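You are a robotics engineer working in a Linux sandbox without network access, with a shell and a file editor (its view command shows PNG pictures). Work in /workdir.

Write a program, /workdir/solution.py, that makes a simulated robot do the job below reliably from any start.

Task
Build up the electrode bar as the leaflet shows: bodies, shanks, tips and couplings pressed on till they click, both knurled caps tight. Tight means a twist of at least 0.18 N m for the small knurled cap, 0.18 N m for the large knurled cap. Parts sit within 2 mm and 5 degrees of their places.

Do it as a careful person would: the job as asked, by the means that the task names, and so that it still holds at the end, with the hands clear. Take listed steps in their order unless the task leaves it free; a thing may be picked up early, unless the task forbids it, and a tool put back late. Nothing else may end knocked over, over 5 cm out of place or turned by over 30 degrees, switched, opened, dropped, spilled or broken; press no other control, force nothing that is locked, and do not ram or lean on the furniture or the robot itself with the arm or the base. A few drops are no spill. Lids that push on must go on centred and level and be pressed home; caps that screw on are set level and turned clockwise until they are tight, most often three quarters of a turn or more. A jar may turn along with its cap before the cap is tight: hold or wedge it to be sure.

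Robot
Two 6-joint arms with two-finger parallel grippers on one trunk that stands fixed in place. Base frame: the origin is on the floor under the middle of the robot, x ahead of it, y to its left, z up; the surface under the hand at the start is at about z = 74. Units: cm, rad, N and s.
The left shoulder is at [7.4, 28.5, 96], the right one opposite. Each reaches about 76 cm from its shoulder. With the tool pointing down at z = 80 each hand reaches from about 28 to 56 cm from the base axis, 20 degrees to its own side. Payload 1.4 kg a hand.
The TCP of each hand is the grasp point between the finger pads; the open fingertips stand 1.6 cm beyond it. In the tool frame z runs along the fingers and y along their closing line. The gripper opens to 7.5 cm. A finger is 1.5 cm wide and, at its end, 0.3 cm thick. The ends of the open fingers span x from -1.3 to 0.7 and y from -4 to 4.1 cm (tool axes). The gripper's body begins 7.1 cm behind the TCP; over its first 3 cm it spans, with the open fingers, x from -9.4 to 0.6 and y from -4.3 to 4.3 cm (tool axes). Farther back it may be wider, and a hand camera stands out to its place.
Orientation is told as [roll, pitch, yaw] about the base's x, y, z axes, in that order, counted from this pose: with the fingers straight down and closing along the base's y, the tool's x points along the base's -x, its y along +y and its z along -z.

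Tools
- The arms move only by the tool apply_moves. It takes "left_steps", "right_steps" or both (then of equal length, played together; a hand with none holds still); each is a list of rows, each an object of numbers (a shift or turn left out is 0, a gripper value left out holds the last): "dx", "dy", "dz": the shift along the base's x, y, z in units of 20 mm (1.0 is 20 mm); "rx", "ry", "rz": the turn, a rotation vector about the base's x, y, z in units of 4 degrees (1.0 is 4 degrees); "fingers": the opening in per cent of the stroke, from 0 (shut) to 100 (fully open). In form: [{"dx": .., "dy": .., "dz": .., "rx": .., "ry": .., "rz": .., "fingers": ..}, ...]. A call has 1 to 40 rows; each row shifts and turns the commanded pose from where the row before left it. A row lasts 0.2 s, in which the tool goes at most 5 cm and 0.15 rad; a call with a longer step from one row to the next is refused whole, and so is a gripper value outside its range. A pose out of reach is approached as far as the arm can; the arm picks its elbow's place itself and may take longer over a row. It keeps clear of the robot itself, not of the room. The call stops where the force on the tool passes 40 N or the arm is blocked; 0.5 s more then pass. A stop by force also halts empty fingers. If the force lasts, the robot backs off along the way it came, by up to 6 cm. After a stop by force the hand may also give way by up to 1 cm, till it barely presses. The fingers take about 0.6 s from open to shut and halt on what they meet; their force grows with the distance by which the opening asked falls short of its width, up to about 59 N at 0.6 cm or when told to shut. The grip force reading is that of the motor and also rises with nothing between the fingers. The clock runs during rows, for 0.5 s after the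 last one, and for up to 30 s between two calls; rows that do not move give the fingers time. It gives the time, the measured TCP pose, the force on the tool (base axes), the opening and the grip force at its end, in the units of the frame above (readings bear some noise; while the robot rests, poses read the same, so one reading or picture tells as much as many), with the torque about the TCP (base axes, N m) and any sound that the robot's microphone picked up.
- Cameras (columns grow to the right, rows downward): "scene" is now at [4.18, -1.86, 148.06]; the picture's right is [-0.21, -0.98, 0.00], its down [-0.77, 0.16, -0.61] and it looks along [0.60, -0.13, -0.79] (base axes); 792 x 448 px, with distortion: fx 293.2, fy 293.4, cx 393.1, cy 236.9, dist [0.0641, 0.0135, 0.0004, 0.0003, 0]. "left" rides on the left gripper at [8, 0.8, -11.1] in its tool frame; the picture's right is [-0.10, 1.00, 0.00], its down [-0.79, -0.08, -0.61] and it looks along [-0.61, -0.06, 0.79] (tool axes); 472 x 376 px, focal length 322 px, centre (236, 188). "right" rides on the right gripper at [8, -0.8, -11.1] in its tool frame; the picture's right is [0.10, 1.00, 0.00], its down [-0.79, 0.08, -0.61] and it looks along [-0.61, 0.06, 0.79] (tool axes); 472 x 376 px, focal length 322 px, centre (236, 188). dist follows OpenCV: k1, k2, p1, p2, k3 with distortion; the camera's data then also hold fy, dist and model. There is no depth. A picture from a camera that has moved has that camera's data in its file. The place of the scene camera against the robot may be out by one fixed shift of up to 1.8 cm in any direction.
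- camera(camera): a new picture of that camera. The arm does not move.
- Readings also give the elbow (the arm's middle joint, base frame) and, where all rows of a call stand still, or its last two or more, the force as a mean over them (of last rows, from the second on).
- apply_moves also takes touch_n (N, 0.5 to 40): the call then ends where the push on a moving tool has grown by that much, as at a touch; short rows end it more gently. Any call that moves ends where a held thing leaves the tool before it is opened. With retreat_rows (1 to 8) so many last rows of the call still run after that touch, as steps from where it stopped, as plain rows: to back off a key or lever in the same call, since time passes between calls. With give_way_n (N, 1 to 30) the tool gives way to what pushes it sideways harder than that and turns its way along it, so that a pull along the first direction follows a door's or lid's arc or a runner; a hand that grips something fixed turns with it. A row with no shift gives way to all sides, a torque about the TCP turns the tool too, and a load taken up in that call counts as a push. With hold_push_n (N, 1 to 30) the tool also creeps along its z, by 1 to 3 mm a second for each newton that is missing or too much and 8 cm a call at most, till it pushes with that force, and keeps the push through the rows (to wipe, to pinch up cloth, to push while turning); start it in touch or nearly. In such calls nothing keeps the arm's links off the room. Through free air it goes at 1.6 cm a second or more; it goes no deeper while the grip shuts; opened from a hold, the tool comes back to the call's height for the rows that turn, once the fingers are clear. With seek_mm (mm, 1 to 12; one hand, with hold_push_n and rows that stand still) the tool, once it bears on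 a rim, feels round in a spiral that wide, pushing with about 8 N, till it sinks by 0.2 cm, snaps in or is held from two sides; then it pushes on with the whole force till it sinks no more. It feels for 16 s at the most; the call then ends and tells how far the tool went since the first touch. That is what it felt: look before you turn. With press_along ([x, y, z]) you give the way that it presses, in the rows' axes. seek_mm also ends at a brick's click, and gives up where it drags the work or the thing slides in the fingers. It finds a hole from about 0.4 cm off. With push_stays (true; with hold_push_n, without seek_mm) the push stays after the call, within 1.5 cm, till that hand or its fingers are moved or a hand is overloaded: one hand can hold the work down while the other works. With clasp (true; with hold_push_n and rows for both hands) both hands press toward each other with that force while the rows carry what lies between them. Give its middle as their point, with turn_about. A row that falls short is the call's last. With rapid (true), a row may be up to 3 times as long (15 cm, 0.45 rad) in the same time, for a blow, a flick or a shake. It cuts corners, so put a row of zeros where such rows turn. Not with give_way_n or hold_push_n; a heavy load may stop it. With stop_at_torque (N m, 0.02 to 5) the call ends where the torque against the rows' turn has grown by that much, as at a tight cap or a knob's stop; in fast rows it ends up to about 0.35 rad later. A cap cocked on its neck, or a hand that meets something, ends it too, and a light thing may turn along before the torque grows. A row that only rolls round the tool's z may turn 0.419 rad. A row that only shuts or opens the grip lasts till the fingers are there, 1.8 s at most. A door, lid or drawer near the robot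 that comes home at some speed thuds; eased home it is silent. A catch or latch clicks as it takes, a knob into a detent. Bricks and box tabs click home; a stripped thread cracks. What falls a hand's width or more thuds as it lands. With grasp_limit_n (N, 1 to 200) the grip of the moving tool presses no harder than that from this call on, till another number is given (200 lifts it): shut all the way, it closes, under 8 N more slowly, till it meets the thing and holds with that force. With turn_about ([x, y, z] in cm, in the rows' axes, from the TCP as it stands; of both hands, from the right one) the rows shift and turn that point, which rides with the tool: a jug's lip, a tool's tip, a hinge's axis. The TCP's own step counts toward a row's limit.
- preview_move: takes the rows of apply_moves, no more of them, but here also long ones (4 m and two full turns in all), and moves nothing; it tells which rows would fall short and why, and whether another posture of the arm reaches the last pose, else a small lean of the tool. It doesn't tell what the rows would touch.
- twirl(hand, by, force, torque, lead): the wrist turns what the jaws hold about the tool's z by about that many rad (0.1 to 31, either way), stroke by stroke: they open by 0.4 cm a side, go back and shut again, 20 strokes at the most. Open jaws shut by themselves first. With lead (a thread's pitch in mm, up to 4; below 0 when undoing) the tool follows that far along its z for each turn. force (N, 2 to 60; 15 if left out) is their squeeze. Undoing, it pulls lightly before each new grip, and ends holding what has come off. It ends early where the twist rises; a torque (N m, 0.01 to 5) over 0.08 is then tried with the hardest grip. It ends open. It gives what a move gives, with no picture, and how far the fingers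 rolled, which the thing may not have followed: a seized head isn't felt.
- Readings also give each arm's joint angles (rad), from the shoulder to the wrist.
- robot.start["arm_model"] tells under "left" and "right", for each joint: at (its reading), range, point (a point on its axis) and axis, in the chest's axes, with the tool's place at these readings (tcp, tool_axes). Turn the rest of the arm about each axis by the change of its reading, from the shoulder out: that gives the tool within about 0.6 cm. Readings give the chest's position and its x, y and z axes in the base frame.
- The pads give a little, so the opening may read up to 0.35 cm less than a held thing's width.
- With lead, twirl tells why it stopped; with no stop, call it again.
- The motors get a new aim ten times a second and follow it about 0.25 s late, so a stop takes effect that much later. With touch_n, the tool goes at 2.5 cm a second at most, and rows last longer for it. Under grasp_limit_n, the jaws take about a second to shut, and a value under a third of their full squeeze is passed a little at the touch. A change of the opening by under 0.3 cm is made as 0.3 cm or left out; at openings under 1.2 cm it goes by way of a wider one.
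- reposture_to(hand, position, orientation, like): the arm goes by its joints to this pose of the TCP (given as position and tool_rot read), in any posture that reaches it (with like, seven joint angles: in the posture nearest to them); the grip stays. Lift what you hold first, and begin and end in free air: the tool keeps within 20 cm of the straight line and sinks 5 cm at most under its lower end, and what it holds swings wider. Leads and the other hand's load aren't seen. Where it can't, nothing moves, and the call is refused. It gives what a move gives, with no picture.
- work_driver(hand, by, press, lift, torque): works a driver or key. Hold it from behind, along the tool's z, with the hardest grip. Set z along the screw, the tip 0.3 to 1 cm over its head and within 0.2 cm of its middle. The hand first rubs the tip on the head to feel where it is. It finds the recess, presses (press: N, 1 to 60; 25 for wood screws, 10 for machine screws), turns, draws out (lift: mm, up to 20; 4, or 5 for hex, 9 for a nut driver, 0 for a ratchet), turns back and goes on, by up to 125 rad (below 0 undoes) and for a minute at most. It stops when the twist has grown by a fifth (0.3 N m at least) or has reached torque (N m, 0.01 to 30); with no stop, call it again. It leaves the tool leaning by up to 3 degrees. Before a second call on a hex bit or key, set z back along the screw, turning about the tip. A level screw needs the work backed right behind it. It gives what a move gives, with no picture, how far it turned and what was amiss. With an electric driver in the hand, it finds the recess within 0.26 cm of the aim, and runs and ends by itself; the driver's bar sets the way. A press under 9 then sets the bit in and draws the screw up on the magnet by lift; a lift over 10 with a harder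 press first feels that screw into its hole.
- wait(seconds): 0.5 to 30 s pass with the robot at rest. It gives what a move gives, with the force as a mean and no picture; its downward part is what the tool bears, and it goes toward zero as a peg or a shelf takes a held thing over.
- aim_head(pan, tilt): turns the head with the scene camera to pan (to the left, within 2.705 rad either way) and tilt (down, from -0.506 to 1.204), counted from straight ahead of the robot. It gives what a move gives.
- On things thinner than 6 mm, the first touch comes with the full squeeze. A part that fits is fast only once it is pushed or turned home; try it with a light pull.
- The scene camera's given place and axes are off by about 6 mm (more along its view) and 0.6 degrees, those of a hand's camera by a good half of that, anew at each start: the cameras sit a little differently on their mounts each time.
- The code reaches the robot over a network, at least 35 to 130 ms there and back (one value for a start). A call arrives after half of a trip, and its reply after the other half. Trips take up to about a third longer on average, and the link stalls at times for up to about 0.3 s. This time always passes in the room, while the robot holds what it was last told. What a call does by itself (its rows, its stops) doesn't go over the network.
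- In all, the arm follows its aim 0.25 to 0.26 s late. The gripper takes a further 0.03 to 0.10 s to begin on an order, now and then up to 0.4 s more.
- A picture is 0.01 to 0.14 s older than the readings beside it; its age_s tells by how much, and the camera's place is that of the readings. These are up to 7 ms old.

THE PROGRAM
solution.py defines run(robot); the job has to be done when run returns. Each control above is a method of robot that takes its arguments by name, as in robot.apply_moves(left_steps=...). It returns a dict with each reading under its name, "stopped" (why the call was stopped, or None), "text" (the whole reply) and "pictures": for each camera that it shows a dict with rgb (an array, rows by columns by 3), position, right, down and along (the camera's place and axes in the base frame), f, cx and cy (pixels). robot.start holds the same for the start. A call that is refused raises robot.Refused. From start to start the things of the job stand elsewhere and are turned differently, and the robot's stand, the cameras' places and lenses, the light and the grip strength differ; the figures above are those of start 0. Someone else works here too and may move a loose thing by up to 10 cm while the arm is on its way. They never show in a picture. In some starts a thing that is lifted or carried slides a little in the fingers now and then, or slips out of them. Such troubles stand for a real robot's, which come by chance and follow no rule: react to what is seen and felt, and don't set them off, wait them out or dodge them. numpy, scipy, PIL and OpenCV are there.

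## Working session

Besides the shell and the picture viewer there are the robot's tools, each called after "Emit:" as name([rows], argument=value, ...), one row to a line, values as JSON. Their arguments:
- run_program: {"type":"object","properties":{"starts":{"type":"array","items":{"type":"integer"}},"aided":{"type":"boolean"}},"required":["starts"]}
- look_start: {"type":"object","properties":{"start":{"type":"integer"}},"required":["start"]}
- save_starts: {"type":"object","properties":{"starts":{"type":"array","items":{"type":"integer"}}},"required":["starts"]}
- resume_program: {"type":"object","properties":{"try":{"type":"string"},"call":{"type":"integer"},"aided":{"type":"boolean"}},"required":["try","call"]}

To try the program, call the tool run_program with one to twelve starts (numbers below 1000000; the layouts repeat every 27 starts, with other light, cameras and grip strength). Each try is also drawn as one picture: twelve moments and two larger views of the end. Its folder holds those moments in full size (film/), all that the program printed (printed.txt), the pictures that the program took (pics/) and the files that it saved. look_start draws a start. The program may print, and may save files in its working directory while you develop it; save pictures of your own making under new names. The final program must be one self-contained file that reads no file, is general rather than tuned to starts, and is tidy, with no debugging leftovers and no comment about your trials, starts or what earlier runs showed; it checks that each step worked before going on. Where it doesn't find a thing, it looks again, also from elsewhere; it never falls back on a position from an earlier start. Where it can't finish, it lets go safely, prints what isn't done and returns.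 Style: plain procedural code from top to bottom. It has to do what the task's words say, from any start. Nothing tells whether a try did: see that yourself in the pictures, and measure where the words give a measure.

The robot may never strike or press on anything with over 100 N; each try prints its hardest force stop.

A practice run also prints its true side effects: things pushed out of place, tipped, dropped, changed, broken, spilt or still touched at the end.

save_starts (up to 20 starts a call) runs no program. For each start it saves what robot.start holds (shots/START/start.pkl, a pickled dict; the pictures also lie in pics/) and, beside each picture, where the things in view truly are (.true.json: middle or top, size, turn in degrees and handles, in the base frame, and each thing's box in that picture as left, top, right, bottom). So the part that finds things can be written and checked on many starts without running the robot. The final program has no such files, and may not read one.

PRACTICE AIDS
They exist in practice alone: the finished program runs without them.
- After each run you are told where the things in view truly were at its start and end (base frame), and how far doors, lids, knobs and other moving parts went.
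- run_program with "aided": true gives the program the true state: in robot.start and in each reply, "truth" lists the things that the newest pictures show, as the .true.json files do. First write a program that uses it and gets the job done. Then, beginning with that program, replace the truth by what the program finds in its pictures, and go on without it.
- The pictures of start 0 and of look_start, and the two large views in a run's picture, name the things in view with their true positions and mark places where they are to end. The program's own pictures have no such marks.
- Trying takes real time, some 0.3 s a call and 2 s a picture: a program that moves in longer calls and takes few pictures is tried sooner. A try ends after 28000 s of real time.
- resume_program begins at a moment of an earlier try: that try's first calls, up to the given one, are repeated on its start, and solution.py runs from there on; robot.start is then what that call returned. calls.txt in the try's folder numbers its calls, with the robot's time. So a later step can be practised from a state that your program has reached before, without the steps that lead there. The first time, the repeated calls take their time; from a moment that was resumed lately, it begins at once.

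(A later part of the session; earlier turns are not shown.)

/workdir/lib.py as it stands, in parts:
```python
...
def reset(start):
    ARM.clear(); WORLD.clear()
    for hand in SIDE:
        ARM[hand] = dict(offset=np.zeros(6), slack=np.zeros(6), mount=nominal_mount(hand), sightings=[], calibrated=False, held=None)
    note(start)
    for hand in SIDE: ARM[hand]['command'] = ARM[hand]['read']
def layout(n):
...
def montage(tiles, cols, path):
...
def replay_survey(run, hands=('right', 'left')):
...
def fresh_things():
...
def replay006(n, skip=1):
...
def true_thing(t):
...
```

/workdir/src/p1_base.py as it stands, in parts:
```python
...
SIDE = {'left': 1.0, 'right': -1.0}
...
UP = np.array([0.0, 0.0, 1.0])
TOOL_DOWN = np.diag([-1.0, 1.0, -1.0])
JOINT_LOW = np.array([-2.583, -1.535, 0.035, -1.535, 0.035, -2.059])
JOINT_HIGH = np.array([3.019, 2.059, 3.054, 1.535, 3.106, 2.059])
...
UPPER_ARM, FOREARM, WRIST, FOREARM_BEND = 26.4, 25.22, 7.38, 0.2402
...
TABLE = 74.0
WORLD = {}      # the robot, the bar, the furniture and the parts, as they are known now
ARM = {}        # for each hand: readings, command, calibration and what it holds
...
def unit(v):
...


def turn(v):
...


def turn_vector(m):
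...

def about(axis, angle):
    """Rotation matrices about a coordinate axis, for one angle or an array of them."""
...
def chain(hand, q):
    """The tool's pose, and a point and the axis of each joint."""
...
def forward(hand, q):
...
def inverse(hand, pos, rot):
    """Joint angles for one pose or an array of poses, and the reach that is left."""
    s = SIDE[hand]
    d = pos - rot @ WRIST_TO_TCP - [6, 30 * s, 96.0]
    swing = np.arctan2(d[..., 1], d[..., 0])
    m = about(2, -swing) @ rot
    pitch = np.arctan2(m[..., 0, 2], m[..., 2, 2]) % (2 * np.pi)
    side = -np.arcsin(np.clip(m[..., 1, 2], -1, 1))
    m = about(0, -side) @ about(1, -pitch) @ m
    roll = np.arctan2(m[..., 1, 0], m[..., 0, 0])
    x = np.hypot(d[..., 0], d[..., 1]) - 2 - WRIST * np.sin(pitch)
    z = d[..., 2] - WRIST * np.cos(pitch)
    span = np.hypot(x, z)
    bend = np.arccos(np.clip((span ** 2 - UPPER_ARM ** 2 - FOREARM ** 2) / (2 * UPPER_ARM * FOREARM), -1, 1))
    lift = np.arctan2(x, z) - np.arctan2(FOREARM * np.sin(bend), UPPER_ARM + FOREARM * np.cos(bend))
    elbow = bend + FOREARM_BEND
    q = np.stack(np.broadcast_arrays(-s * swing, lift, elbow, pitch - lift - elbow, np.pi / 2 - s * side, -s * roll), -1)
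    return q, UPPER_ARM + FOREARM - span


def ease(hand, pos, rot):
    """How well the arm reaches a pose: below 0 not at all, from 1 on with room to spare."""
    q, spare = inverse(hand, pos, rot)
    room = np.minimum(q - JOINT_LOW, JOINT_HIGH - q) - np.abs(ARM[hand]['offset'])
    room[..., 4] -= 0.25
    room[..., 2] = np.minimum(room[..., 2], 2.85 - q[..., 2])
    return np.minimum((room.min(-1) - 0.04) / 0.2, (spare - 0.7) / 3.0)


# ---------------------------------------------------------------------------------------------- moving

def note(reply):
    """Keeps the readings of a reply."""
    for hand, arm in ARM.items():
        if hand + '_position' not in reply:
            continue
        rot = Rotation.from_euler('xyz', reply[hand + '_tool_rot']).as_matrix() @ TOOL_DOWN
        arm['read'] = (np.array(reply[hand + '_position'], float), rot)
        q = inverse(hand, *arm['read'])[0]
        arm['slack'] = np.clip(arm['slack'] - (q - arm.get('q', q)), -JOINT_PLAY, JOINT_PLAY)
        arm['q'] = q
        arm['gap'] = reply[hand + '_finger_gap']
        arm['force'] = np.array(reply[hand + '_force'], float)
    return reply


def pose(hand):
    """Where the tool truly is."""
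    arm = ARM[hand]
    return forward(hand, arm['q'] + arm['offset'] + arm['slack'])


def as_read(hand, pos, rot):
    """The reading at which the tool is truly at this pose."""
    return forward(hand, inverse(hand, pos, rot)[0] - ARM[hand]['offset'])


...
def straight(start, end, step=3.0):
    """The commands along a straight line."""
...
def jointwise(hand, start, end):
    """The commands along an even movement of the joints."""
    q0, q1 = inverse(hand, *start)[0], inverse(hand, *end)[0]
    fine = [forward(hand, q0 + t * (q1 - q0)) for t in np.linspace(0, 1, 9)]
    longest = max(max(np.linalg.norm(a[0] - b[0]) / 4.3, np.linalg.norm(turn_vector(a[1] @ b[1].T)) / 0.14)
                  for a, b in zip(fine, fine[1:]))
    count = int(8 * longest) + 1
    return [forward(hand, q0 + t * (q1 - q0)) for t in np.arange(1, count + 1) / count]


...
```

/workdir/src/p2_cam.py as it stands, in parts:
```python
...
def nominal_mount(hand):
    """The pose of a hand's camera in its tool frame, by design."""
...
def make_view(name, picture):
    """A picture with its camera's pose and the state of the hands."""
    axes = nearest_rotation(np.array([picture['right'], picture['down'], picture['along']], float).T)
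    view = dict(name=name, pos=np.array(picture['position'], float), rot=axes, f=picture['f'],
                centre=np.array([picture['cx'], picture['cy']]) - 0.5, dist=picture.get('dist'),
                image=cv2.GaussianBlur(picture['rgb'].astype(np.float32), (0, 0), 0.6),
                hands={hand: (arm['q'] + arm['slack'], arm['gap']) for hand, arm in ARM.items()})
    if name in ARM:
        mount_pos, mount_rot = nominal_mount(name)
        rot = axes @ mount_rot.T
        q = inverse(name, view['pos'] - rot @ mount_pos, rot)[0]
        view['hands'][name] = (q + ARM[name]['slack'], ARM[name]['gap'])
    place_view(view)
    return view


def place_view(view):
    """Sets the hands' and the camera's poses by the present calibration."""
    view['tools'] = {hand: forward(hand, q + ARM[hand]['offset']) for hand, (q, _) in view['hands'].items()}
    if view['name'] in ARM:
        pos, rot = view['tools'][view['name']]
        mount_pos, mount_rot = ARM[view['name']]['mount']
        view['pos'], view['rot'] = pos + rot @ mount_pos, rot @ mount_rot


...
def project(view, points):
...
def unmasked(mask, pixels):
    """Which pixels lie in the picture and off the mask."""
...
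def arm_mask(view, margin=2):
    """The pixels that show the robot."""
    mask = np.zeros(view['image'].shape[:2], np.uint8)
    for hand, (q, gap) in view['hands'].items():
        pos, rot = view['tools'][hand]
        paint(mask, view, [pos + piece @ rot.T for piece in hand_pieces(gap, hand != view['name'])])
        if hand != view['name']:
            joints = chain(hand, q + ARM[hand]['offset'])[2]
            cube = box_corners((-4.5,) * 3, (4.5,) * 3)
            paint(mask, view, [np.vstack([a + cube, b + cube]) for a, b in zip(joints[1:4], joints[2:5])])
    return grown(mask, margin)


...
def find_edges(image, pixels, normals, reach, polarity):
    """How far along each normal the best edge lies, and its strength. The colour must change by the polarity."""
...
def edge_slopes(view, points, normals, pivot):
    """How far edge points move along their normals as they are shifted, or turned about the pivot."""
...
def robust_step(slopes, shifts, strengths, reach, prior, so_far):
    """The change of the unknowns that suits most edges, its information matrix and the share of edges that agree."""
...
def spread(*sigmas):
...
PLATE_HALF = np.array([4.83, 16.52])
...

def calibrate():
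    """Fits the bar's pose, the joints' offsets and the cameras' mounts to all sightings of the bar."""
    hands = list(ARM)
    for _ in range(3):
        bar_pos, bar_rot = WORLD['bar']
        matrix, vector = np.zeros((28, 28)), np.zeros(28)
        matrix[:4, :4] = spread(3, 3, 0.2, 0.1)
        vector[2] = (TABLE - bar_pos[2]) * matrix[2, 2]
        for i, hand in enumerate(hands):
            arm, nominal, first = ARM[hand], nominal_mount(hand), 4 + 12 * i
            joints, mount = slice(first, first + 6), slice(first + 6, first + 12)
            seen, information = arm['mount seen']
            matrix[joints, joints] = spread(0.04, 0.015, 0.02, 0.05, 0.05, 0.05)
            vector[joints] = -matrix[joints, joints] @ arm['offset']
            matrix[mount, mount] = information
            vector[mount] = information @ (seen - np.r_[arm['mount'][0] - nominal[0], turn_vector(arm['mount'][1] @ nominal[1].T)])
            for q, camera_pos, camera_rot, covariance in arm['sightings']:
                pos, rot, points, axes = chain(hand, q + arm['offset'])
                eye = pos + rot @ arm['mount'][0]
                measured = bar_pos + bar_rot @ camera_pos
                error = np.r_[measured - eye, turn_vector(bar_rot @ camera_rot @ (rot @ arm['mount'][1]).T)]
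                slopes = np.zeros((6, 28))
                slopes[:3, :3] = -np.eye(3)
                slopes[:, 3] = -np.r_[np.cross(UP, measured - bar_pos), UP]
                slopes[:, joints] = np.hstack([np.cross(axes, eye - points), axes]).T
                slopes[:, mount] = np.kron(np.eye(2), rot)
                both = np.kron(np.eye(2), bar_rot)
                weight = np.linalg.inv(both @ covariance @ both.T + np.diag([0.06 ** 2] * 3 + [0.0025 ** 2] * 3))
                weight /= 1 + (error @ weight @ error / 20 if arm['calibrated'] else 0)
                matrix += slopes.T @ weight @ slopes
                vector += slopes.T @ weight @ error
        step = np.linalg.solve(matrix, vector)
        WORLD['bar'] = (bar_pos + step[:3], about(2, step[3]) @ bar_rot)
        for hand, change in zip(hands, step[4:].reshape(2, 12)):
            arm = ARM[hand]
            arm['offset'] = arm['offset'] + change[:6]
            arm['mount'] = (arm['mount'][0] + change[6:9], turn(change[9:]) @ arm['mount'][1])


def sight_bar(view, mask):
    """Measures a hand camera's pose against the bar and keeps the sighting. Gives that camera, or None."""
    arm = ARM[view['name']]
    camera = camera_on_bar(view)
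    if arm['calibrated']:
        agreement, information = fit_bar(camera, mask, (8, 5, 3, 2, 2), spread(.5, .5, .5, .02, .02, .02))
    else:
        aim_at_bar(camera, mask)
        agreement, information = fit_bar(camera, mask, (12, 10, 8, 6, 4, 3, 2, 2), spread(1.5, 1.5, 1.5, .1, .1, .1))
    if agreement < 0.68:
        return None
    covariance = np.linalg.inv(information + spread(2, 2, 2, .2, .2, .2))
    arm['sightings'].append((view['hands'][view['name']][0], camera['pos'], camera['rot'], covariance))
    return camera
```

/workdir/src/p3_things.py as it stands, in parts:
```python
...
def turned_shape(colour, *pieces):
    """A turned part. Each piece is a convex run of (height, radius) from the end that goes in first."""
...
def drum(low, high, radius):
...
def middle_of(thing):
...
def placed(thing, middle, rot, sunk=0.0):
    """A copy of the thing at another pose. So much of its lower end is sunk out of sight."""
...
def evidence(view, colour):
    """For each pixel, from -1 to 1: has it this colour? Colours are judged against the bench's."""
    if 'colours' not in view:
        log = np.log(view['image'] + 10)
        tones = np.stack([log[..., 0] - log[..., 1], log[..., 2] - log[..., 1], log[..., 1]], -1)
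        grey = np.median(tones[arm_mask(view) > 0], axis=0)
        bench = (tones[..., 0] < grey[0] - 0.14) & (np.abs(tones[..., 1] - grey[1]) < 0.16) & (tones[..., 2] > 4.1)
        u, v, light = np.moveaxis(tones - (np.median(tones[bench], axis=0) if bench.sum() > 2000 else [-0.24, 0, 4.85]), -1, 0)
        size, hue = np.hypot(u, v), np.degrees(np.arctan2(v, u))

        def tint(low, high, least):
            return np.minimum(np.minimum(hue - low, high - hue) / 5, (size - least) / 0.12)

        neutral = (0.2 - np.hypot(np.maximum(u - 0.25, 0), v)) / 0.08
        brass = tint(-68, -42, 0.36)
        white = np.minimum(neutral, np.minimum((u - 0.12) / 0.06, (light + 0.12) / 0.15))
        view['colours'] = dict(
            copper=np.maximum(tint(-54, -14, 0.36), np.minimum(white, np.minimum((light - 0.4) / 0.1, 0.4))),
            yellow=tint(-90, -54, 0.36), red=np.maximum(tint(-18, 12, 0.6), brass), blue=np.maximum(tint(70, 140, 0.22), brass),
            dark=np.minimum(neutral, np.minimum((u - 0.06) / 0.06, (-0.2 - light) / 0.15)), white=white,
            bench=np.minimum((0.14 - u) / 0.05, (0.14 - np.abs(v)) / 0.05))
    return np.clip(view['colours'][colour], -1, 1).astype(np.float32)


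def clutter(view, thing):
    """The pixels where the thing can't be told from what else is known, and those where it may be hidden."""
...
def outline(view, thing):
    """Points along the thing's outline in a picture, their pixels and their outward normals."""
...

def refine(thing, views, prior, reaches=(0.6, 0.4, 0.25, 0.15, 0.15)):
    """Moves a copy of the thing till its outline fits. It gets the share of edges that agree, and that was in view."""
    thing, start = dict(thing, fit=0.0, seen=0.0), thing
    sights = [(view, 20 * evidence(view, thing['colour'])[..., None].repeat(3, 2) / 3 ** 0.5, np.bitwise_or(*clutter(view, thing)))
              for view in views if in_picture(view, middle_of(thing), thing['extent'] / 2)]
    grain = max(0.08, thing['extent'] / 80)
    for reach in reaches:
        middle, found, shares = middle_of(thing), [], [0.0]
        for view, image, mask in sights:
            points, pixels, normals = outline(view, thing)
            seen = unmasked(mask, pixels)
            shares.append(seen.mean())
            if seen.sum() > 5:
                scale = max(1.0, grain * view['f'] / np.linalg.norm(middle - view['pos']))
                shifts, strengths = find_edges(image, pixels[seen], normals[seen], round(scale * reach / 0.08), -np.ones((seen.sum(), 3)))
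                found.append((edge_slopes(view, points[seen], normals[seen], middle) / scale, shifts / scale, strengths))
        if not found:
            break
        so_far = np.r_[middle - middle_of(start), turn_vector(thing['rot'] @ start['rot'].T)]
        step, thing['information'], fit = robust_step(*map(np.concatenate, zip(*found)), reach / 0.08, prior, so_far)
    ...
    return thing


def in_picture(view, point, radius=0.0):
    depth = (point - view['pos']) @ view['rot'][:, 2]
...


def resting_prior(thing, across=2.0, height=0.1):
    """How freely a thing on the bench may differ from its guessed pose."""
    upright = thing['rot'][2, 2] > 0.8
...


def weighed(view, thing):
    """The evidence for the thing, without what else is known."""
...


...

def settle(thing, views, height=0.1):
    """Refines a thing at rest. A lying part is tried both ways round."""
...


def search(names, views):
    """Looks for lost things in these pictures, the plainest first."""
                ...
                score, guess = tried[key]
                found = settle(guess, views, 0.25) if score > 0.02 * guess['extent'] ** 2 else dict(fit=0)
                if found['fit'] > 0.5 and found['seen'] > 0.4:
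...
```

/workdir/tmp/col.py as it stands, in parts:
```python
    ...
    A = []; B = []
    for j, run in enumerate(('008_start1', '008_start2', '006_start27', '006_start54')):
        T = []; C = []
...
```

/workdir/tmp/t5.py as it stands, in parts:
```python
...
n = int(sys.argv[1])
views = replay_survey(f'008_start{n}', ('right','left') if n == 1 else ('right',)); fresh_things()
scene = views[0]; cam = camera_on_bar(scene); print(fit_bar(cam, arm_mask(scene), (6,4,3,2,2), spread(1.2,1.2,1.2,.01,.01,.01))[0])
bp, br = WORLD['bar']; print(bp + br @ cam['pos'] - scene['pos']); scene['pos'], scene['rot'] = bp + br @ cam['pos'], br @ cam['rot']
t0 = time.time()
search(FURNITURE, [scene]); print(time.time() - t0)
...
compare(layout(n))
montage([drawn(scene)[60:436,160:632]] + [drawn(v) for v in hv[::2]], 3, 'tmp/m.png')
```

```bash
cd /workdir && cat > tmp/t8.py <<'EOF'
import sys,time; sys.path.insert(0,'/workdir')
from lib import *
from scipy.optimize import least_squares
D = pickle.load(open('tmp/sight006.pkl','rb')); bp = np.array([48., -11, 74])
def fit(n, h, model):
    S = D[n]['sight'][h]; seen, info = D[n]['mount'][h]; Lm = np.linalg.cholesky(info).T; nom = nominal_mount(h)
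    def res(x, raw=False):
        out = []; w = []
        for q, cp, cr, cov in S:
            p0, R0, P0, A0 = chain(h, q); p, R, P, A = chain(h, q + x[:6])
            if 'tcp' in model: p = chain(h, q + x[:6] * [1,1,1,0,0,0])[0]
            if 'base' in model: p = p + x[12:15]
            if 'tool' in model: p = p + R @ x[16:19]
            if 'link' in model: p = p + unit(P[2]-P[1]) * x[19] + unit(P[3]-P[2]) * x[20] + unit(P[4]-P[3]) * x[21] + A[1] * x[22]
            eye = p + R @ (nom[0] + x[6:9]); Rc = R @ turn(x[9:12]) @ nom[1]
            e = np.r_[bp + cp * (1 + x[15]) - eye, turn_vector(cr @ Rc.T)]
            w.append(np.linalg.solve(np.linalg.cholesky(cov + np.diag([0.04**2]*3 + [0.002**2]*3)), e))
            e[:3] += np.cross(e[3:], Rc[:, 2] * 14); out.append(e * [1,1,1,57.3,57.3,57.3])
        if raw: return np.array(out), (np.array(w)**2).mean()
        return np.r_[np.ravel(w), x[:6] / .08, Lm @ (x[6:12] - seen), x[12:15] / 2, x[15] / .01, x[16:] / 2]
    x = least_squares(res, np.zeros(23), loss='soft_l1').x; r, chi = res(x, True)
    print(f'{model:10s}', n, h[0], f'chi {chi:.2f}', 'rms', r.std(0), 'off', np.degrees(x[:6]), 'base', x[12:15], 'sc %.3f' % x[15], x[16:19] if 'tool' in model else '', x[19:] if 'link' in model else '')
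for model in ('off', 'base', 'tcp', 'link'):
    for h in SIDE:
        for n in (0, 27): fit(n, h, model)
EOF
python3 tmp/t8.py
```

```text
off        0 l chi 0.71 rms [0.07 0.04 0.06 0.1  0.28 0.09] off [ 1.07 -0.03  0.03 -0.55  2.65  0.66] base [0. 0. 0.] sc -0.002  
off        27 l chi 0.80 rms [0.08 0.06 0.06 0.11 0.28 0.1 ] off [ 0.97  0.09 -0.13 -0.45  2.45  0.26] base [0. 0. 0.] sc -0.005  
off        0 r chi 4.09 rms [0.19 0.17 0.18 0.26 0.31 0.13] off [-1.25  2.09 -3.53  5.38  0.05  1.65] base [0. 0. 0.] sc 0.020  
off        27 r chi 4.20 rms [0.17 0.18 0.19 0.24 0.28 0.11] off [-1.28  2.05 -3.48  5.4   0.07  2.03] base [0. 0. 0.] sc 0.018  
base       0 l chi 0.47 rms [0.05 0.04 0.05 0.13 0.21 0.1 ] off [ 0.38  0.33  0.13 -1.06  2.54 -0.05] base [-0.49 -0.39  0.37] sc -0.003  
base       27 l chi 0.68 rms [0.07 0.06 0.06 0.12 0.26 0.11] off [ 0.48  0.26  0.03 -0.76  2.38 -0.26] base [-0.29 -0.33  0.2 ] sc -0.006  
base       0 r chi 0.88 rms [0.09 0.06 0.08 0.15 0.18 0.12] off [0.16 0.46 0.88 3.05 0.11 3.13] base [ 1.76 -0.38  0.46] sc -0.001  
base       27 r chi 0.69 rms [0.06 0.05 0.08 0.12 0.18 0.09] off [0.27 0.29 0.8  3.3  0.08 3.72] base [ 1.79 -0.5   0.34] sc -0.002  
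tcp        0 l chi 1.43 rms [0.08 0.06 0.15 0.14 0.2  0.1 ] off [ 0.29  0.5  -0.63 -0.44  2.58 -0.12] base [0. 0. 0.] sc -0.011  
tcp        27 l chi 1.67 rms [0.09 0.07 0.14 0.14 0.26 0.11] off [ 0.21  0.56 -0.69 -0.36  2.37 -0.54] base [0. 0. 0.] sc -0.011  
tcp        0 r chi 2.89 rms [0.14 0.16 0.18 0.24 0.31 0.12] off [-1.18 -1.35  1.4   4.11 -0.06  1.66] base [0. 0. 0.] sc 0.013  
tcp        27 r chi 2.72 rms [0.12 0.17 0.18 0.23 0.28 0.11] off [-1.19 -1.4   1.48  4.12 -0.07  2.15] base [0. 0. 0.] sc 0.012  
link       0 l chi 0.62 rms [0.07 0.05 0.05 0.1  0.25 0.09] off [ 0.76  0.03  0.22 -0.78  2.59  0.32] base [-0.  0.  0.] sc -0.003  [ 0.12 -0.05 -0.05 -0.28]
link       27 l chi 0.78 rms [0.08 0.07 0.06 0.12 0.28 0.1 ] off [ 0.8  -0.01  0.2  -0.61  2.41  0.05] base [-0. -0. -0.] sc -0.005  [ 0.11  0.03  0.   -0.14]
link       0 r chi 1.81 rms [0.12 0.17 0.08 0.24 0.28 0.12] off [-1.06  1.01 -0.87  4.03  0.03  1.87] base [-0. -0.  0.] sc 0.016  [-0.17  0.95 -0.99 -0.15]
link       27 r chi 1.68 rms [0.1  0.18 0.08 0.23 0.25 0.11] off [-1.07  0.97 -0.8   3.99 -0.07  2.28] base [ 0. -0.  0.] sc 0.015  [-0.26  0.99 -1.06 -0.22]
```

```bash
cd /workdir && python3 - <<'EOF'
import re
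s = open('src/p1_base.py').read()
a = s.index('def ease('); b = s.index('# ---------------------------------------------------------------------------------------------- moving')
s = s[:a] + '''def true_chain(hand, q):
    """The chain as it truly stands at these readings."""
    pos, rot, points, axes = chain(hand, q + ARM[hand]['offset'])
    return pos + ARM[hand]['shift'], rot, points + ARM[hand]['shift'], axes


def readings_for(hand, pos, rot):
    """The joint readings at which the tool is truly at this pose."""
    return inverse(hand, pos - ARM[hand]['shift'], rot)[0] - ARM[hand]['offset']


def ease(hand, pos, rot):
    """How well the arm reaches a pose: below 0 not at all, from 1 on with room to spare."""
    q = readings_for(hand, pos, rot)
    room = np.minimum(q - JOINT_LOW, JOINT_HIGH - q)
    room[..., 4] -= 0.25
    room[..., 2] = np.minimum(q[..., 2] - FOREARM_BEND - 0.2, 2.85 - q[..., 2]) / 2
    return (room.min(-1) - 0.05) / 0.2


''' + s[b:]
s = s.replace("return forward(hand, arm['q'] + arm['offset'] + arm['slack'])", "return true_chain(hand, arm['q'] + arm['slack'])[:2]")
s = s.replace("return forward(hand, inverse(hand, pos, rot)[0] - ARM[hand]['offset'])", "return forward(hand, readings_for(hand, pos, rot))")
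s = s.replace('''"""Joint angles for one pose or an array of poses, and the reach that is left."""''', '''"""Joint angles for one pose or an array of poses. Out of reach, the elbow is straight."""''')
s = s.replace('''    q = np.stack(np.broadcast_arrays(-s * swing, lift, elbow, pitch - lift - elbow, np.pi / 2 - s * side, -s * roll), -1)
    return q, UPPER_ARM + FOREARM - span''', '''    return np.stack(np.broadcast_arrays(-s * swing, lift, elbow, pitch - lift - elbow, np.pi / 2 - s * side, -s * roll), -1)''')
s = s.replace("inverse(hand, *arm['read'])[0]", "inverse(hand, *arm['read'])").replace("inverse(hand, *start)[0], inverse(hand, *end)[0]", "inverse(hand, *start), inverse(hand, *end)").replace("ARM[hand]['shift'], rot)[0] - ARM", "ARM[hand]['shift'], rot) - ARM")
open('src/p1_base.py', 'w').write(s)
s = open('src/p2_cam.py').read()
s = s.replace("rot @ mount_pos, rot)[0]", "rot @ mount_pos, rot)")
s = s.replace("forward(hand, q + ARM[hand]['offset']) for hand", "true_chain(hand, q)[:2] for hand").replace("chain(hand, q + ARM[hand]['offset'])[2]", "true_chain(hand, q)[2]")
a = s.index('def calibrate('); b = s.index('def sight_bar(')
s = s[:a] + '''def calibrate():
    """Fits the bar's pose and each arm's joint offsets, shift and camera mount to all sightings of the bar."""
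    for _ in range(3):
        bar_pos, bar_rot = WORLD['bar']
        matrix, vector = np.zeros((34, 34)), np.zeros(34)

        def add(slopes, weight, error):
            matrix[:] += slopes.T @ weight @ slopes
            vector[:] += slopes.T @ weight @ error

        unknown = np.eye(34)
        add(unknown[:4], spread(3, 3, 0.05, 0.1), np.array([0, 0, TABLE - bar_pos[2], 0]))
        for i, (hand, arm) in enumerate(ARM.items()):
            joints, shift, mount = np.split(unknown[4 + 15 * i:19 + 15 * i], (6, 9))
            nominal, (seen, information) = nominal_mount(hand), arm['mount seen']
            add(joints, spread(0.008, 0.01, 0.014, 0.05, 0.05, 0.05), -arm['offset'])
            add(mount, information, seen - np.r_[arm['mount'][0] - nominal[0], turn_vector(arm['mount'][1] @ nominal[1].T)])
            home = np.array([35, 25 * SIDE[hand], 90.0])
            pos, _, points, axes = true_chain(hand, inverse(hand, home, TOOL_DOWN))
            add(np.cross(axes, pos - points).T @ joints + shift, spread(0.6, 0.6, 0.6), home - pos)
            for q, camera_pos, camera_rot, covariance in arm['sightings']:
                pos, rot, points, axes = true_chain(hand, q)
                eye = pos + rot @ arm['mount'][0]
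                measured = bar_pos + bar_rot @ camera_pos
                error = np.r_[measured - eye, turn_vector(bar_rot @ camera_rot @ (rot @ arm['mount'][1]).T)]
                slopes = np.hstack([np.cross(axes, eye - points), axes]).T @ joints + np.kron(np.eye(2), rot) @ mount
                slopes[:3] += shift - unknown[:3]
                slopes[:, 3] = -np.r_[np.cross(UP, measured - bar_pos), UP]
                both = np.kron(np.eye(2), bar_rot)
                weight = np.linalg.inv(both @ covariance @ both.T + np.diag([0.06 ** 2] * 3 + [0.0025 ** 2] * 3))
                add(slopes, weight / (1 + error @ weight @ error / 20 * arm['calibrated']), error)
        step = np.linalg.solve(matrix, vector)
        WORLD['bar'] = (bar_pos + step[:3], about(2, step[3]) @ bar_rot)
        for arm, change in zip(ARM.values(), step[4:].reshape(2, 15)):
            arm['offset'], arm['shift'] = arm['offset'] + change[:6], arm['shift'] + change[6:9]
            arm['mount'] = (arm['mount'][0] + change[9:12], turn(change[12:]) @ arm['mount'][1])


''' + s[b:]
open('src/p2_cam.py', 'w').write(s)
s = open('lib.py').read().replace("offset=np.zeros(6),", "offset=np.zeros(6), shift=np.zeros(3),")
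open('lib.py', 'w').write(s)
EOF
sed -i "s/^t0 = time.time()/t0 = time.time(); print(WORLD['bar'][0], np.degrees(turn_vector(WORLD['bar'][1])), [(np.degrees(a['offset']), a['shift']) for a in ARM.values()])/" tmp/t5.py; python3 tmp/t5.py 1
```

```text
0.9356617647058824
[ 0.24 -0.82 -1.51]
[ 48.16 -11.21  74.  ] [ 0.    0.   -0.06] [(array([ 0.07,  0.09, -0.02,  3.37, -0.32, -2.08]), array([ 1.31, -0.16, -0.09])), (array([ 0.03, -0.14,  0.15, -2.91,  1.07,  0.77]), array([-1.09, -0.01,  0.16]))]
0.4965696334838867
leaflet [ 72.85 -14.65  87.34] 0.69
white holder [ 54.45 -39.63  75.34] 0.6901408450704225
black holder [50.69 17.89 75.45] 0.7471264367816092
21.41665768623352
leaflet        [ 73.14 -14.77  87.47] fit 0.96 seen 0.28 axis [ 0.5  -0.03  0.87] 
white holder   [ 54.05 -39.55  75.25] fit 0.50 seen 0.64 axis [ 0.01 -0.    1.  ] 
black holder   [50.65 17.98 75.48] fit 0.71 seen 0.47 axis [-0. -0.  1.] err [ 0.15 -0.12  0.08] dir 1.00
small body     LOST []
large body     LOST [[58.9, -25.3, 75.7]]
small bush     LOST [[33.6, 13.2, 75.4]]
large bush     [57.57 -1.13 75.65] fit 0.52 seen 1.00 axis [-0. -0.  1.] err [ 0.07 -0.23  0.25] dir 1.00
small pin      [ 82.5  -27.83  74.67] fit 0.58 seen 0.58 axis [0.87 0.48 0.01] err [41.7  13.27 -1.43] dir 0.01
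large pin      [ 51.74 -33.44  74.85] fit 0.52 seen 0.48 axis [-1.    0.02  0.  ] err [ 9.44 14.66 -1.25] dir 0.00
small cap      [ 35.34 -28.74  75.34] fit 0.52 seen 1.00 axis [-0.  0.  1.] err [ 0.04 -0.44 -0.06] dir 1.00
large cap      LOST [[42.3, -30.9, 75.4]]
long tube      LOST [[44.2, 20.0, 78.5]]
short tube     LOST [[50.1, 20.9, 77.5]]
long shank     [42.61 10.04 75.07] fit 0.78 seen 0.93 axis [ 0.8  -0.61  0.04] err [ 0.11 -0.06 -0.03] dir -1.00
short shank    [52.4  28.42 74.99] fit 0.69 seen 1.00 axis [-0.95  0.3  -0.01] err [ 0.    0.02 -0.11] dir 1.00
first tip      [85.62 37.55 75.  ] fit 0.67 seen 0.44 axis [-0.41  0.91  0.01] err [15.62 26.15 -0.1 ] dir 0.01
second tip     LOST [[70.0, 11.4, 75.1], [32.8, 6.7, 75.1]]
blue coupling  [32.69 -1.55 75.33] fit 0.58 seen 1.00 axis [-0.84  0.55  0.  ] err [-0.01 -0.25  0.33] dir 1.00
red coupling   [39.87  4.35 75.  ] fit 0.78 seen 1.00 axis [1.   0.05 0.03] err [ 0.07 -0.15  0.  ] dir 1.00
```

```bash
cd /workdir && cat >> lib.py <<'EOF'
def closeup(view, thing, half=4.0, size=200, ev=False):
    m = middle_of(thing); c = project(view, m); r = half * view['f'] / np.linalg.norm(m - view['pos']); k = size / (2 * r)
    M = np.array([[-k, 0, size / 2 + k * c[0]], [0, -k, size / 2 + k * c[1]]])
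    src = np.clip(view.get('raw', view['image']), 0, 255).astype(np.uint8) if not ev else np.dstack([(127 + 127 * weighed(view, thing)).astype(np.uint8)] * 3)
    im = cv2.warpAffine(src, M, (size, size), flags=cv2.INTER_CUBIC)
    for p in outline(view, thing)[1]: cv2.circle(im, tuple(int(round(x)) for x in M @ np.r_[p, 1]), 0, (255, 0, 255), 1)
    cv2.putText(im, '%s %.2f' % (thing['name'], thing.get('fit', 0)), (2, 10), 0, .4, (255, 255, 0), 1)
    return im
EOF
cat > tmp/t9.py <<'EOF'
import sys,time; sys.path.insert(0,'/workdir')
from lib import *
n = 1
views = replay_survey(f'008_start{n}'); fresh_things(); hv = views[1:]; tiles = []
for t in layout(n):
    th = true_thing(t)
    if th is None: continue
    vs = [v for v in hv if unmasked(arm_mask(v, 8), project(v, middle_of(th)))]
    f = settle(th, vs, .25); vs.sort(key=lambda v: np.linalg.norm(v['pos'] - middle_of(th)))
    print(th['name'], len(vs), '%.2f' % f['fit'], middle_of(f) - t['centre'], np.array([settle(th, [v])['fit'] for v in vs]))
    for v in vs[:1]:
        g = settle(th, [v]); tiles += [closeup(v, g, 3.6, 220), closeup(v, g, 3.6, 220, True)]
montage(tiles, 8, 'tmp/m.png')
EOF
python3 tmp/t9.py
```

```text
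long tube 2 0.54 [0.16 0.41 0.  ] [0.59 0.57]
short tube 1 0.64 [ 0.24 -0.17  0.  ] [0.64]
small bush 4 0.47 [ 0.04  0.13 -0.12] [0.89 0.84 0.63 0.45]
small pin 2 0.54 [ 0.02 -0.53  0.01] [0.71 0.53]
large bush 8 0.53 [ 0.06 -0.23  0.25] [1.   1.   0.76 0.84 0.78 0.88 0.8  0.75]
large pin 3 0.57 [-0.   -0.62 -0.  ] [0.84 0.5  0.55]
long shank 4 0.77 [ 0.1  -0.06 -0.03] [0.93 0.93 0.94 0.74]
first tip 5 0.45 [ 0.25 -0.22  0.14] [0.83 0.63 0.73 0.75 0.56]
short shank 2 0.87 [-0.04 -0.   -0.18] [0.95 0.56]
first tip 3 0.35 [ 0.13  0.05 -0.01] [0.59 0.69 0.54]
small cap 4 0.50 [ 0.04 -0.43 -0.05] [0.53 0.58 0.76 0.55]
large body 4 0.41 [ 0.19 -0.26  0.15] [0.54 0.63 0.88 0.88]
large cap 2 0.61 [ 0.05 -0.38 -0.07] [0.68 0.55]
blue coupling 5 0.63 [-0.04 -0.23  0.3 ] [0.88 0.29 0.86 0.66 0.86]
red coupling 5 0.79 [ 0.07 -0.15  0.  ] [0.94 0.93 0.9  0.75 0.53]
```

View /workdir/tmp/m.png

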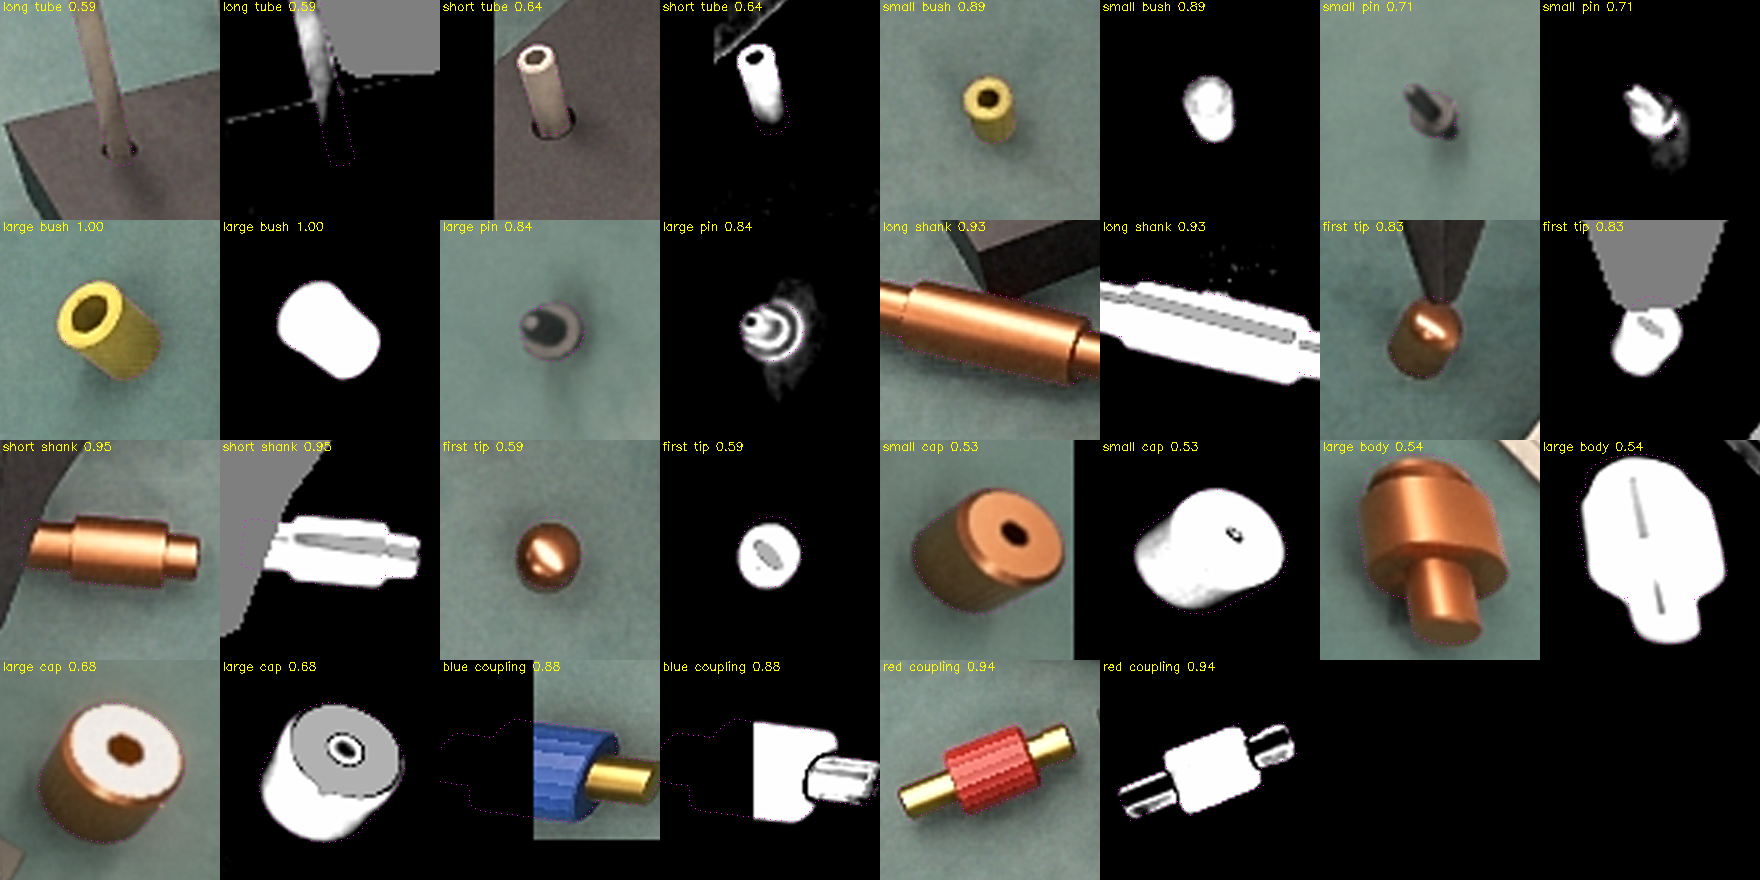

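```bash
cd /workdir && python3 - <<'EOF'
s = open('src/p3_things.py').read()
a = s.index('def refine('); b = s.index('def in_picture(')
s = s[:a] + '''def refine(thing, view, prior, reaches=(0.6, 0.4, 0.25, 0.15, 0.15), mask=None):
    """Moves a copy of the thing till its outline fits. It gets the share of edges that agree, and that was in view."""
    thing, start = dict(thing, fit=0.0, seen=0.0), thing
    if not in_picture(view, middle_of(thing), thing['extent'] / 2):
        return thing
    image = 20 * evidence(view, thing['colour'])[..., None]
    mask = np.bitwise_or(*clutter(view, thing)) if mask is None else mask
    grain = max(0.08, thing['extent'] / 60)
    for reach in reaches:
        middle = middle_of(thing)
        points, pixels, normals = outline(view, thing)
        seen = unmasked(mask, pixels)
        if seen.sum() < 8:
            return dict(start, fit=0.0, seen=0.0)
        scale = max(1.0, grain * view['f'] / np.linalg.norm(middle - view['pos']))
        shifts, strengths = find_edges(image, pixels[seen], normals[seen], round(scale * reach / 0.08), -np.ones((seen.sum(), 1)))
        slopes = edge_slopes(view, points[seen], normals[seen], middle)
        step, information, fit = robust_step(slopes / scale, shifts / scale, strengths, reach / 0.08, prior, change_of(start, thing))
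        thing = dict(changed(thing, step), fit=fit, seen=seen.mean(), information=information)
    return thing


def change_of(thing, moved):
    return np.r_[middle_of(moved) - middle_of(thing), turn_vector(moved['rot'] @ thing['rot'].T)]


def changed(thing, step):
    return placed(thing, middle_of(thing) + step[:3], turn(step[3:]) @ thing['rot'], thing['sunk'])


''' + s[b:]
a = s.index('def resting_prior('); b = s.index('def weighed(')
s = s[:a] + '''def resting_prior(thing, height):
    """How freely a thing at rest may differ from its guessed pose, given how well its height is known."""
    tilt = 0.005 if thing['rot'][2, 2] > 0.8 and not thing['sunk'] else height / 4
    return spread(2, 2, height, tilt, tilt, 0.3)


''' + s[b:]
a = s.index('def settle('); b = s.index('def search(')
s = s[:a] + '''def fuse(thing, views, height):
    """Fits a thing at rest in each picture, and weighs the results."""
    matrix, vector, fits = resting_prior(thing, height), np.zeros(6), [(0.0, 1e-3)]
    for view in views:
        found = refine(thing, view, resting_prior(thing, min(height, 0.15)))
        fits.append((found['fit'], found['seen']))
        if found['fit'] > 0.45 and found['seen'] > 0.3:
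            ray = np.r_[middle_of(found) - view['pos'], 0, 0, 0]
            noise = np.diag([(0.006 * np.linalg.norm(ray)) ** 2] * 3 + [0.01 ** 2] * 3) + np.outer(ray, ray) * 0.06 ** 2
            weight = np.linalg.inv(np.linalg.inv(found['information'] + spread(9, 9, 9, 2, 2, 2)) + noise)
            matrix, vector = matrix + weight, vector + weight @ change_of(thing, found)
    fit, seen = np.transpose(fits)
    return dict(changed(thing, np.linalg.solve(matrix, vector)), fit=fit @ seen ** 2 / (seen @ seen), seen=seen.max())


def settle(thing, views):
    """Refines a thing that was just found. It may lie on the bar's plate, and either way round."""
    bar_pos, bar_rot = WORLD['bar']
    ends = (thing['pos'] + np.outer(np.linspace(0, 2, 5), thing['rot'] @ thing['middle']) - bar_pos) @ bar_rot
    height = 0.5 if 'drums' in thing and (np.abs(ends[:, :2]) < PLATE_HALF + 0.8).all(1).any() else 0.05
    found = fuse(thing, views, height)
    if len(thing['pieces']) > 1 and abs(thing['rot'][2, 2]) < 0.5:
        back = fuse(placed(found, middle_of(found), found['rot'] @ about(0, np.pi)), views, height)
        found = back if back['fit'] > found['fit'] else found
    return found


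''' + s[b:]
s = s.replace("settle(guess, views, 0.25)", "settle(guess, views)")
s = s.replace("        brass = tint(-68, -42, 0.36)\n", "        brass = np.minimum(tint(-75, -25, 0.33), 0.4)\n").replace("(light + 0.12) / 0.15))", "(light + 0.2) / 0.25))")
open('src/p3_things.py', 'w').write(s)
EOF
cat > tmp/prof.py <<'EOF'
import sys,time; sys.path.insert(0,'/workdir')
from lib import *
import lib
data = []
for src in ('008_start1', '008_start2', 0, 27, 54):
    views = replay006(src) if isinstance(src, int) else replay_survey(src, ('right','left') if src[-1] == '1' else ('right',))
    n = 0 if isinstance(src, int) else int(src[-1]); fresh_things(); print(src, WORLD['bar'][0])
    for t in layout(n):
        th = true_thing(t)
        if th is None: continue
        vs = [v for v in views if v['name'] != 'scene' and not (n == 2 and v['name'] == 'left') and in_picture(v, middle_of(th)) and unmasked(arm_mask(v, 12), project(v, middle_of(th)))]
        vs.sort(key=lambda v: np.linalg.norm(v['pos'] - middle_of(th)))
        for v in vs[:5]:
            m = np.bitwise_or(*clutter(v, th)); f = refine(th, v, resting_prior(th, .05), mask=m)
            if f['fit'] > .5 and f['seen'] > .8:
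                evidence(v, 'copper'); c = th['colour']
                data.append((th['name'], dict({k: v[k] for k in ('pos','rot','f','centre','dist','name')}, colours={c: v['colours'][c].astype(np.float16)}), m, f))
pickle.dump(data, open('tmp/prof.pkl', 'wb'))
import collections; print(collections.Counter(d[0] for d in data))
EOF
python3 tmp/prof.py
cat > tmp/prof2.py <<'EOF'
import sys,time; sys.path.insert(0,'/workdir')
from lib import *
from scipy.optimize import least_squares
data = pickle.load(open('tmp/prof.pkl', 'rb'))
F = {
 'body': (lambda r, a, b, L, rs, rt: turned_shape('copper', drum(0,a,rs), drum(a,b,r), drum(b,L,rt)), {'small body': [1.3,1.6,3.6,4.4,.79,.95], 'large body': [1.7,1.6,3.6,4.4,.79,1.35]}),
 'cap': (lambda r, L, c: turned_shape('copper', [(0,r),(L-c,r),(L,r-c)]), {'small cap': [1.3,2.8,.25], 'large cap': [1.7,2.8,.25]}),
 'bush': (lambda r, L: turned_shape('yellow', drum(0,L,r)), {'small bush': [.7,2.8], 'large bush': [.9,2.8]}),
 'tip': (lambda r, h, L, r2, r3: turned_shape('copper', [(0,r),(h,r),(h+.6*(L-h),r2),(L,r3)]), {'first tip': [1,1.4,2.3,.75,.3]}),
 'shank': (lambda r, a, b, L, rs, rt: turned_shape('copper', drum(0,a,rs), drum(a,b,r), drum(b,L,rt)), {'long shank': [1.1,1.6,6.5,7.6,.79,.66], 'short shank': [1.1,1.6,4.5,5.6,.79,.66]}),
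 'coupling': (lambda r, a, b, L, rs, rt: turned_shape('red', drum(0,a,rs), drum(a,b,r), drum(b,L,rt)), {'red coupling': [1,1.4,3.6,4.8,.48,.53], 'blue coupling': [1,1.4,3.6,4.8,.48,.53]}),
 'pin': (lambda r, a, b, L, rs, rt: turned_shape('dark', drum(0,a,rs), drum(a,b,r), [(b,rt),(L-.6,rt),(L,.4*rt)]), {'small pin': [.65,1.5,1.8,4.2,.28,.28], 'large pin': [.85,1.5,1.8,4.2,.48,.48]}),
}
for fam, (make, inits) in F.items():
  for name, x in inits.items():
    D = [d for d in data if d[0] == name]; x = np.array(x, float); x0 = x.copy()
    if not D: continue
    def th_of(x, f): s = make(*x); s['colour'] = f['colour']; return dict(f, **s)
    for it in range(4):
        H = np.eye(len(x)) / .3 ** 2; g = (x0 - x) / .3 ** 2; fits = []
        for _, v, m, f in D:
            pr = resting_prior(f, .05); t = refine(th_of(x, f), v, pr, (.25, .15, .15), m); fits.append(t['fit'])
            pts, px, nr = outline(v, t); ok = unmasked(m, px); pts, px, nr = pts[ok], px[ok], nr[ok]
            sh, st = find_edges(20 * evidence(v, f['colour'])[..., None], px, nr, 4, -np.ones((len(px), 1)))
            J = []
            for i in range(len(x)):
                y = x.copy(); y[i] += .04; _, p2, n2 = outline(v, th_of(y, t))
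                j = (np.linalg.norm(px[:, None] - p2[None], axis=2) + 3 * (1 - nr @ n2.T)).argmin(1); J.append(np.clip(((p2[j] - px) * n2[j]).sum(1) / .04, -30, 30))
            J = np.hstack([np.array(J).T, edge_slopes(v, pts, nr, middle_of(t))]); w = (st > 5) / (1 + (sh / 1.2) ** 2) ** 2
            A = J.T @ (J * w[:, None]); b = J.T @ (w * sh); k = len(x); A[k:, k:] += pr * 5
            H += A[:k, :k] - A[:k, k:] @ np.linalg.solve(A[k:, k:], A[k:, :k]); g += b[:k] - A[:k, k:] @ np.linalg.solve(A[k:, k:], b[k:])
        if it == 0: f0 = np.mean(fits)
        x += np.linalg.solve(H, g)
    print(name, len(D), x, 'fit %.2f -> %.2f' % (f0, np.mean(fits)))
EOF
python3 tmp/prof2.py
```

```text
008_start1 [ 48.16 -11.21  74.  ]
008_start2 [ 48.04 -10.85  74.  ]
0 [ 48.12 -10.86  74.  ]
27 [ 48.07 -10.86  74.  ]
54 [ 48.04 -10.82  74.  ]
Counter({'first tip': 28, 'small bush': 22, 'red coupling': 18, 'short shank': 16, 'small cap': 16, 'large cap': 16, 'small pin': 12, 'large bush': 12, 'short tube': 11, 'long tube': 10, 'blue coupling': 10, 'large pin': 9, 'large body': 9, 'long shank': 5})
large body 9 [1.62 1.53 3.51 4.31 0.77 1.27] fit 0.61 -> 0.92
small cap 16 [1.19 2.72 0.09] fit 0.58 -> 0.93
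large cap 16 [1.63 2.68 0.02] fit 0.69 -> 0.78
small bush 22 [0.67 2.7 ] fit 0.85 -> 0.92
large bush 12 [0.86 2.66] fit 0.82 -> 0.97
first tip 28 [0.91 1.73 1.96 0.84 0.3 ] fit 0.72 -> 0.96
long shank 5 [1.07 1.57 6.5  7.55 0.77 0.71] fit 0.93 -> 0.94
short shank 16 [1.05 1.61 4.54 5.56 0.77 0.69] fit 0.75 -> 0.93
red coupling 18 [0.97 1.36 3.38 4.61 0.49 0.54] fit 0.77 -> 0.90
blue coupling 10 [0.99 1.4  3.42 4.63 0.47 0.51] fit 0.74 -> 0.83
small pin 12 [0.62 1.51 1.68 3.9  0.33 0.28] fit 0.66 -> 0.72
large pin 9 [0.82 1.59 1.76 4.01 0.33 0.46] fit 0.57 -> 0.78
```

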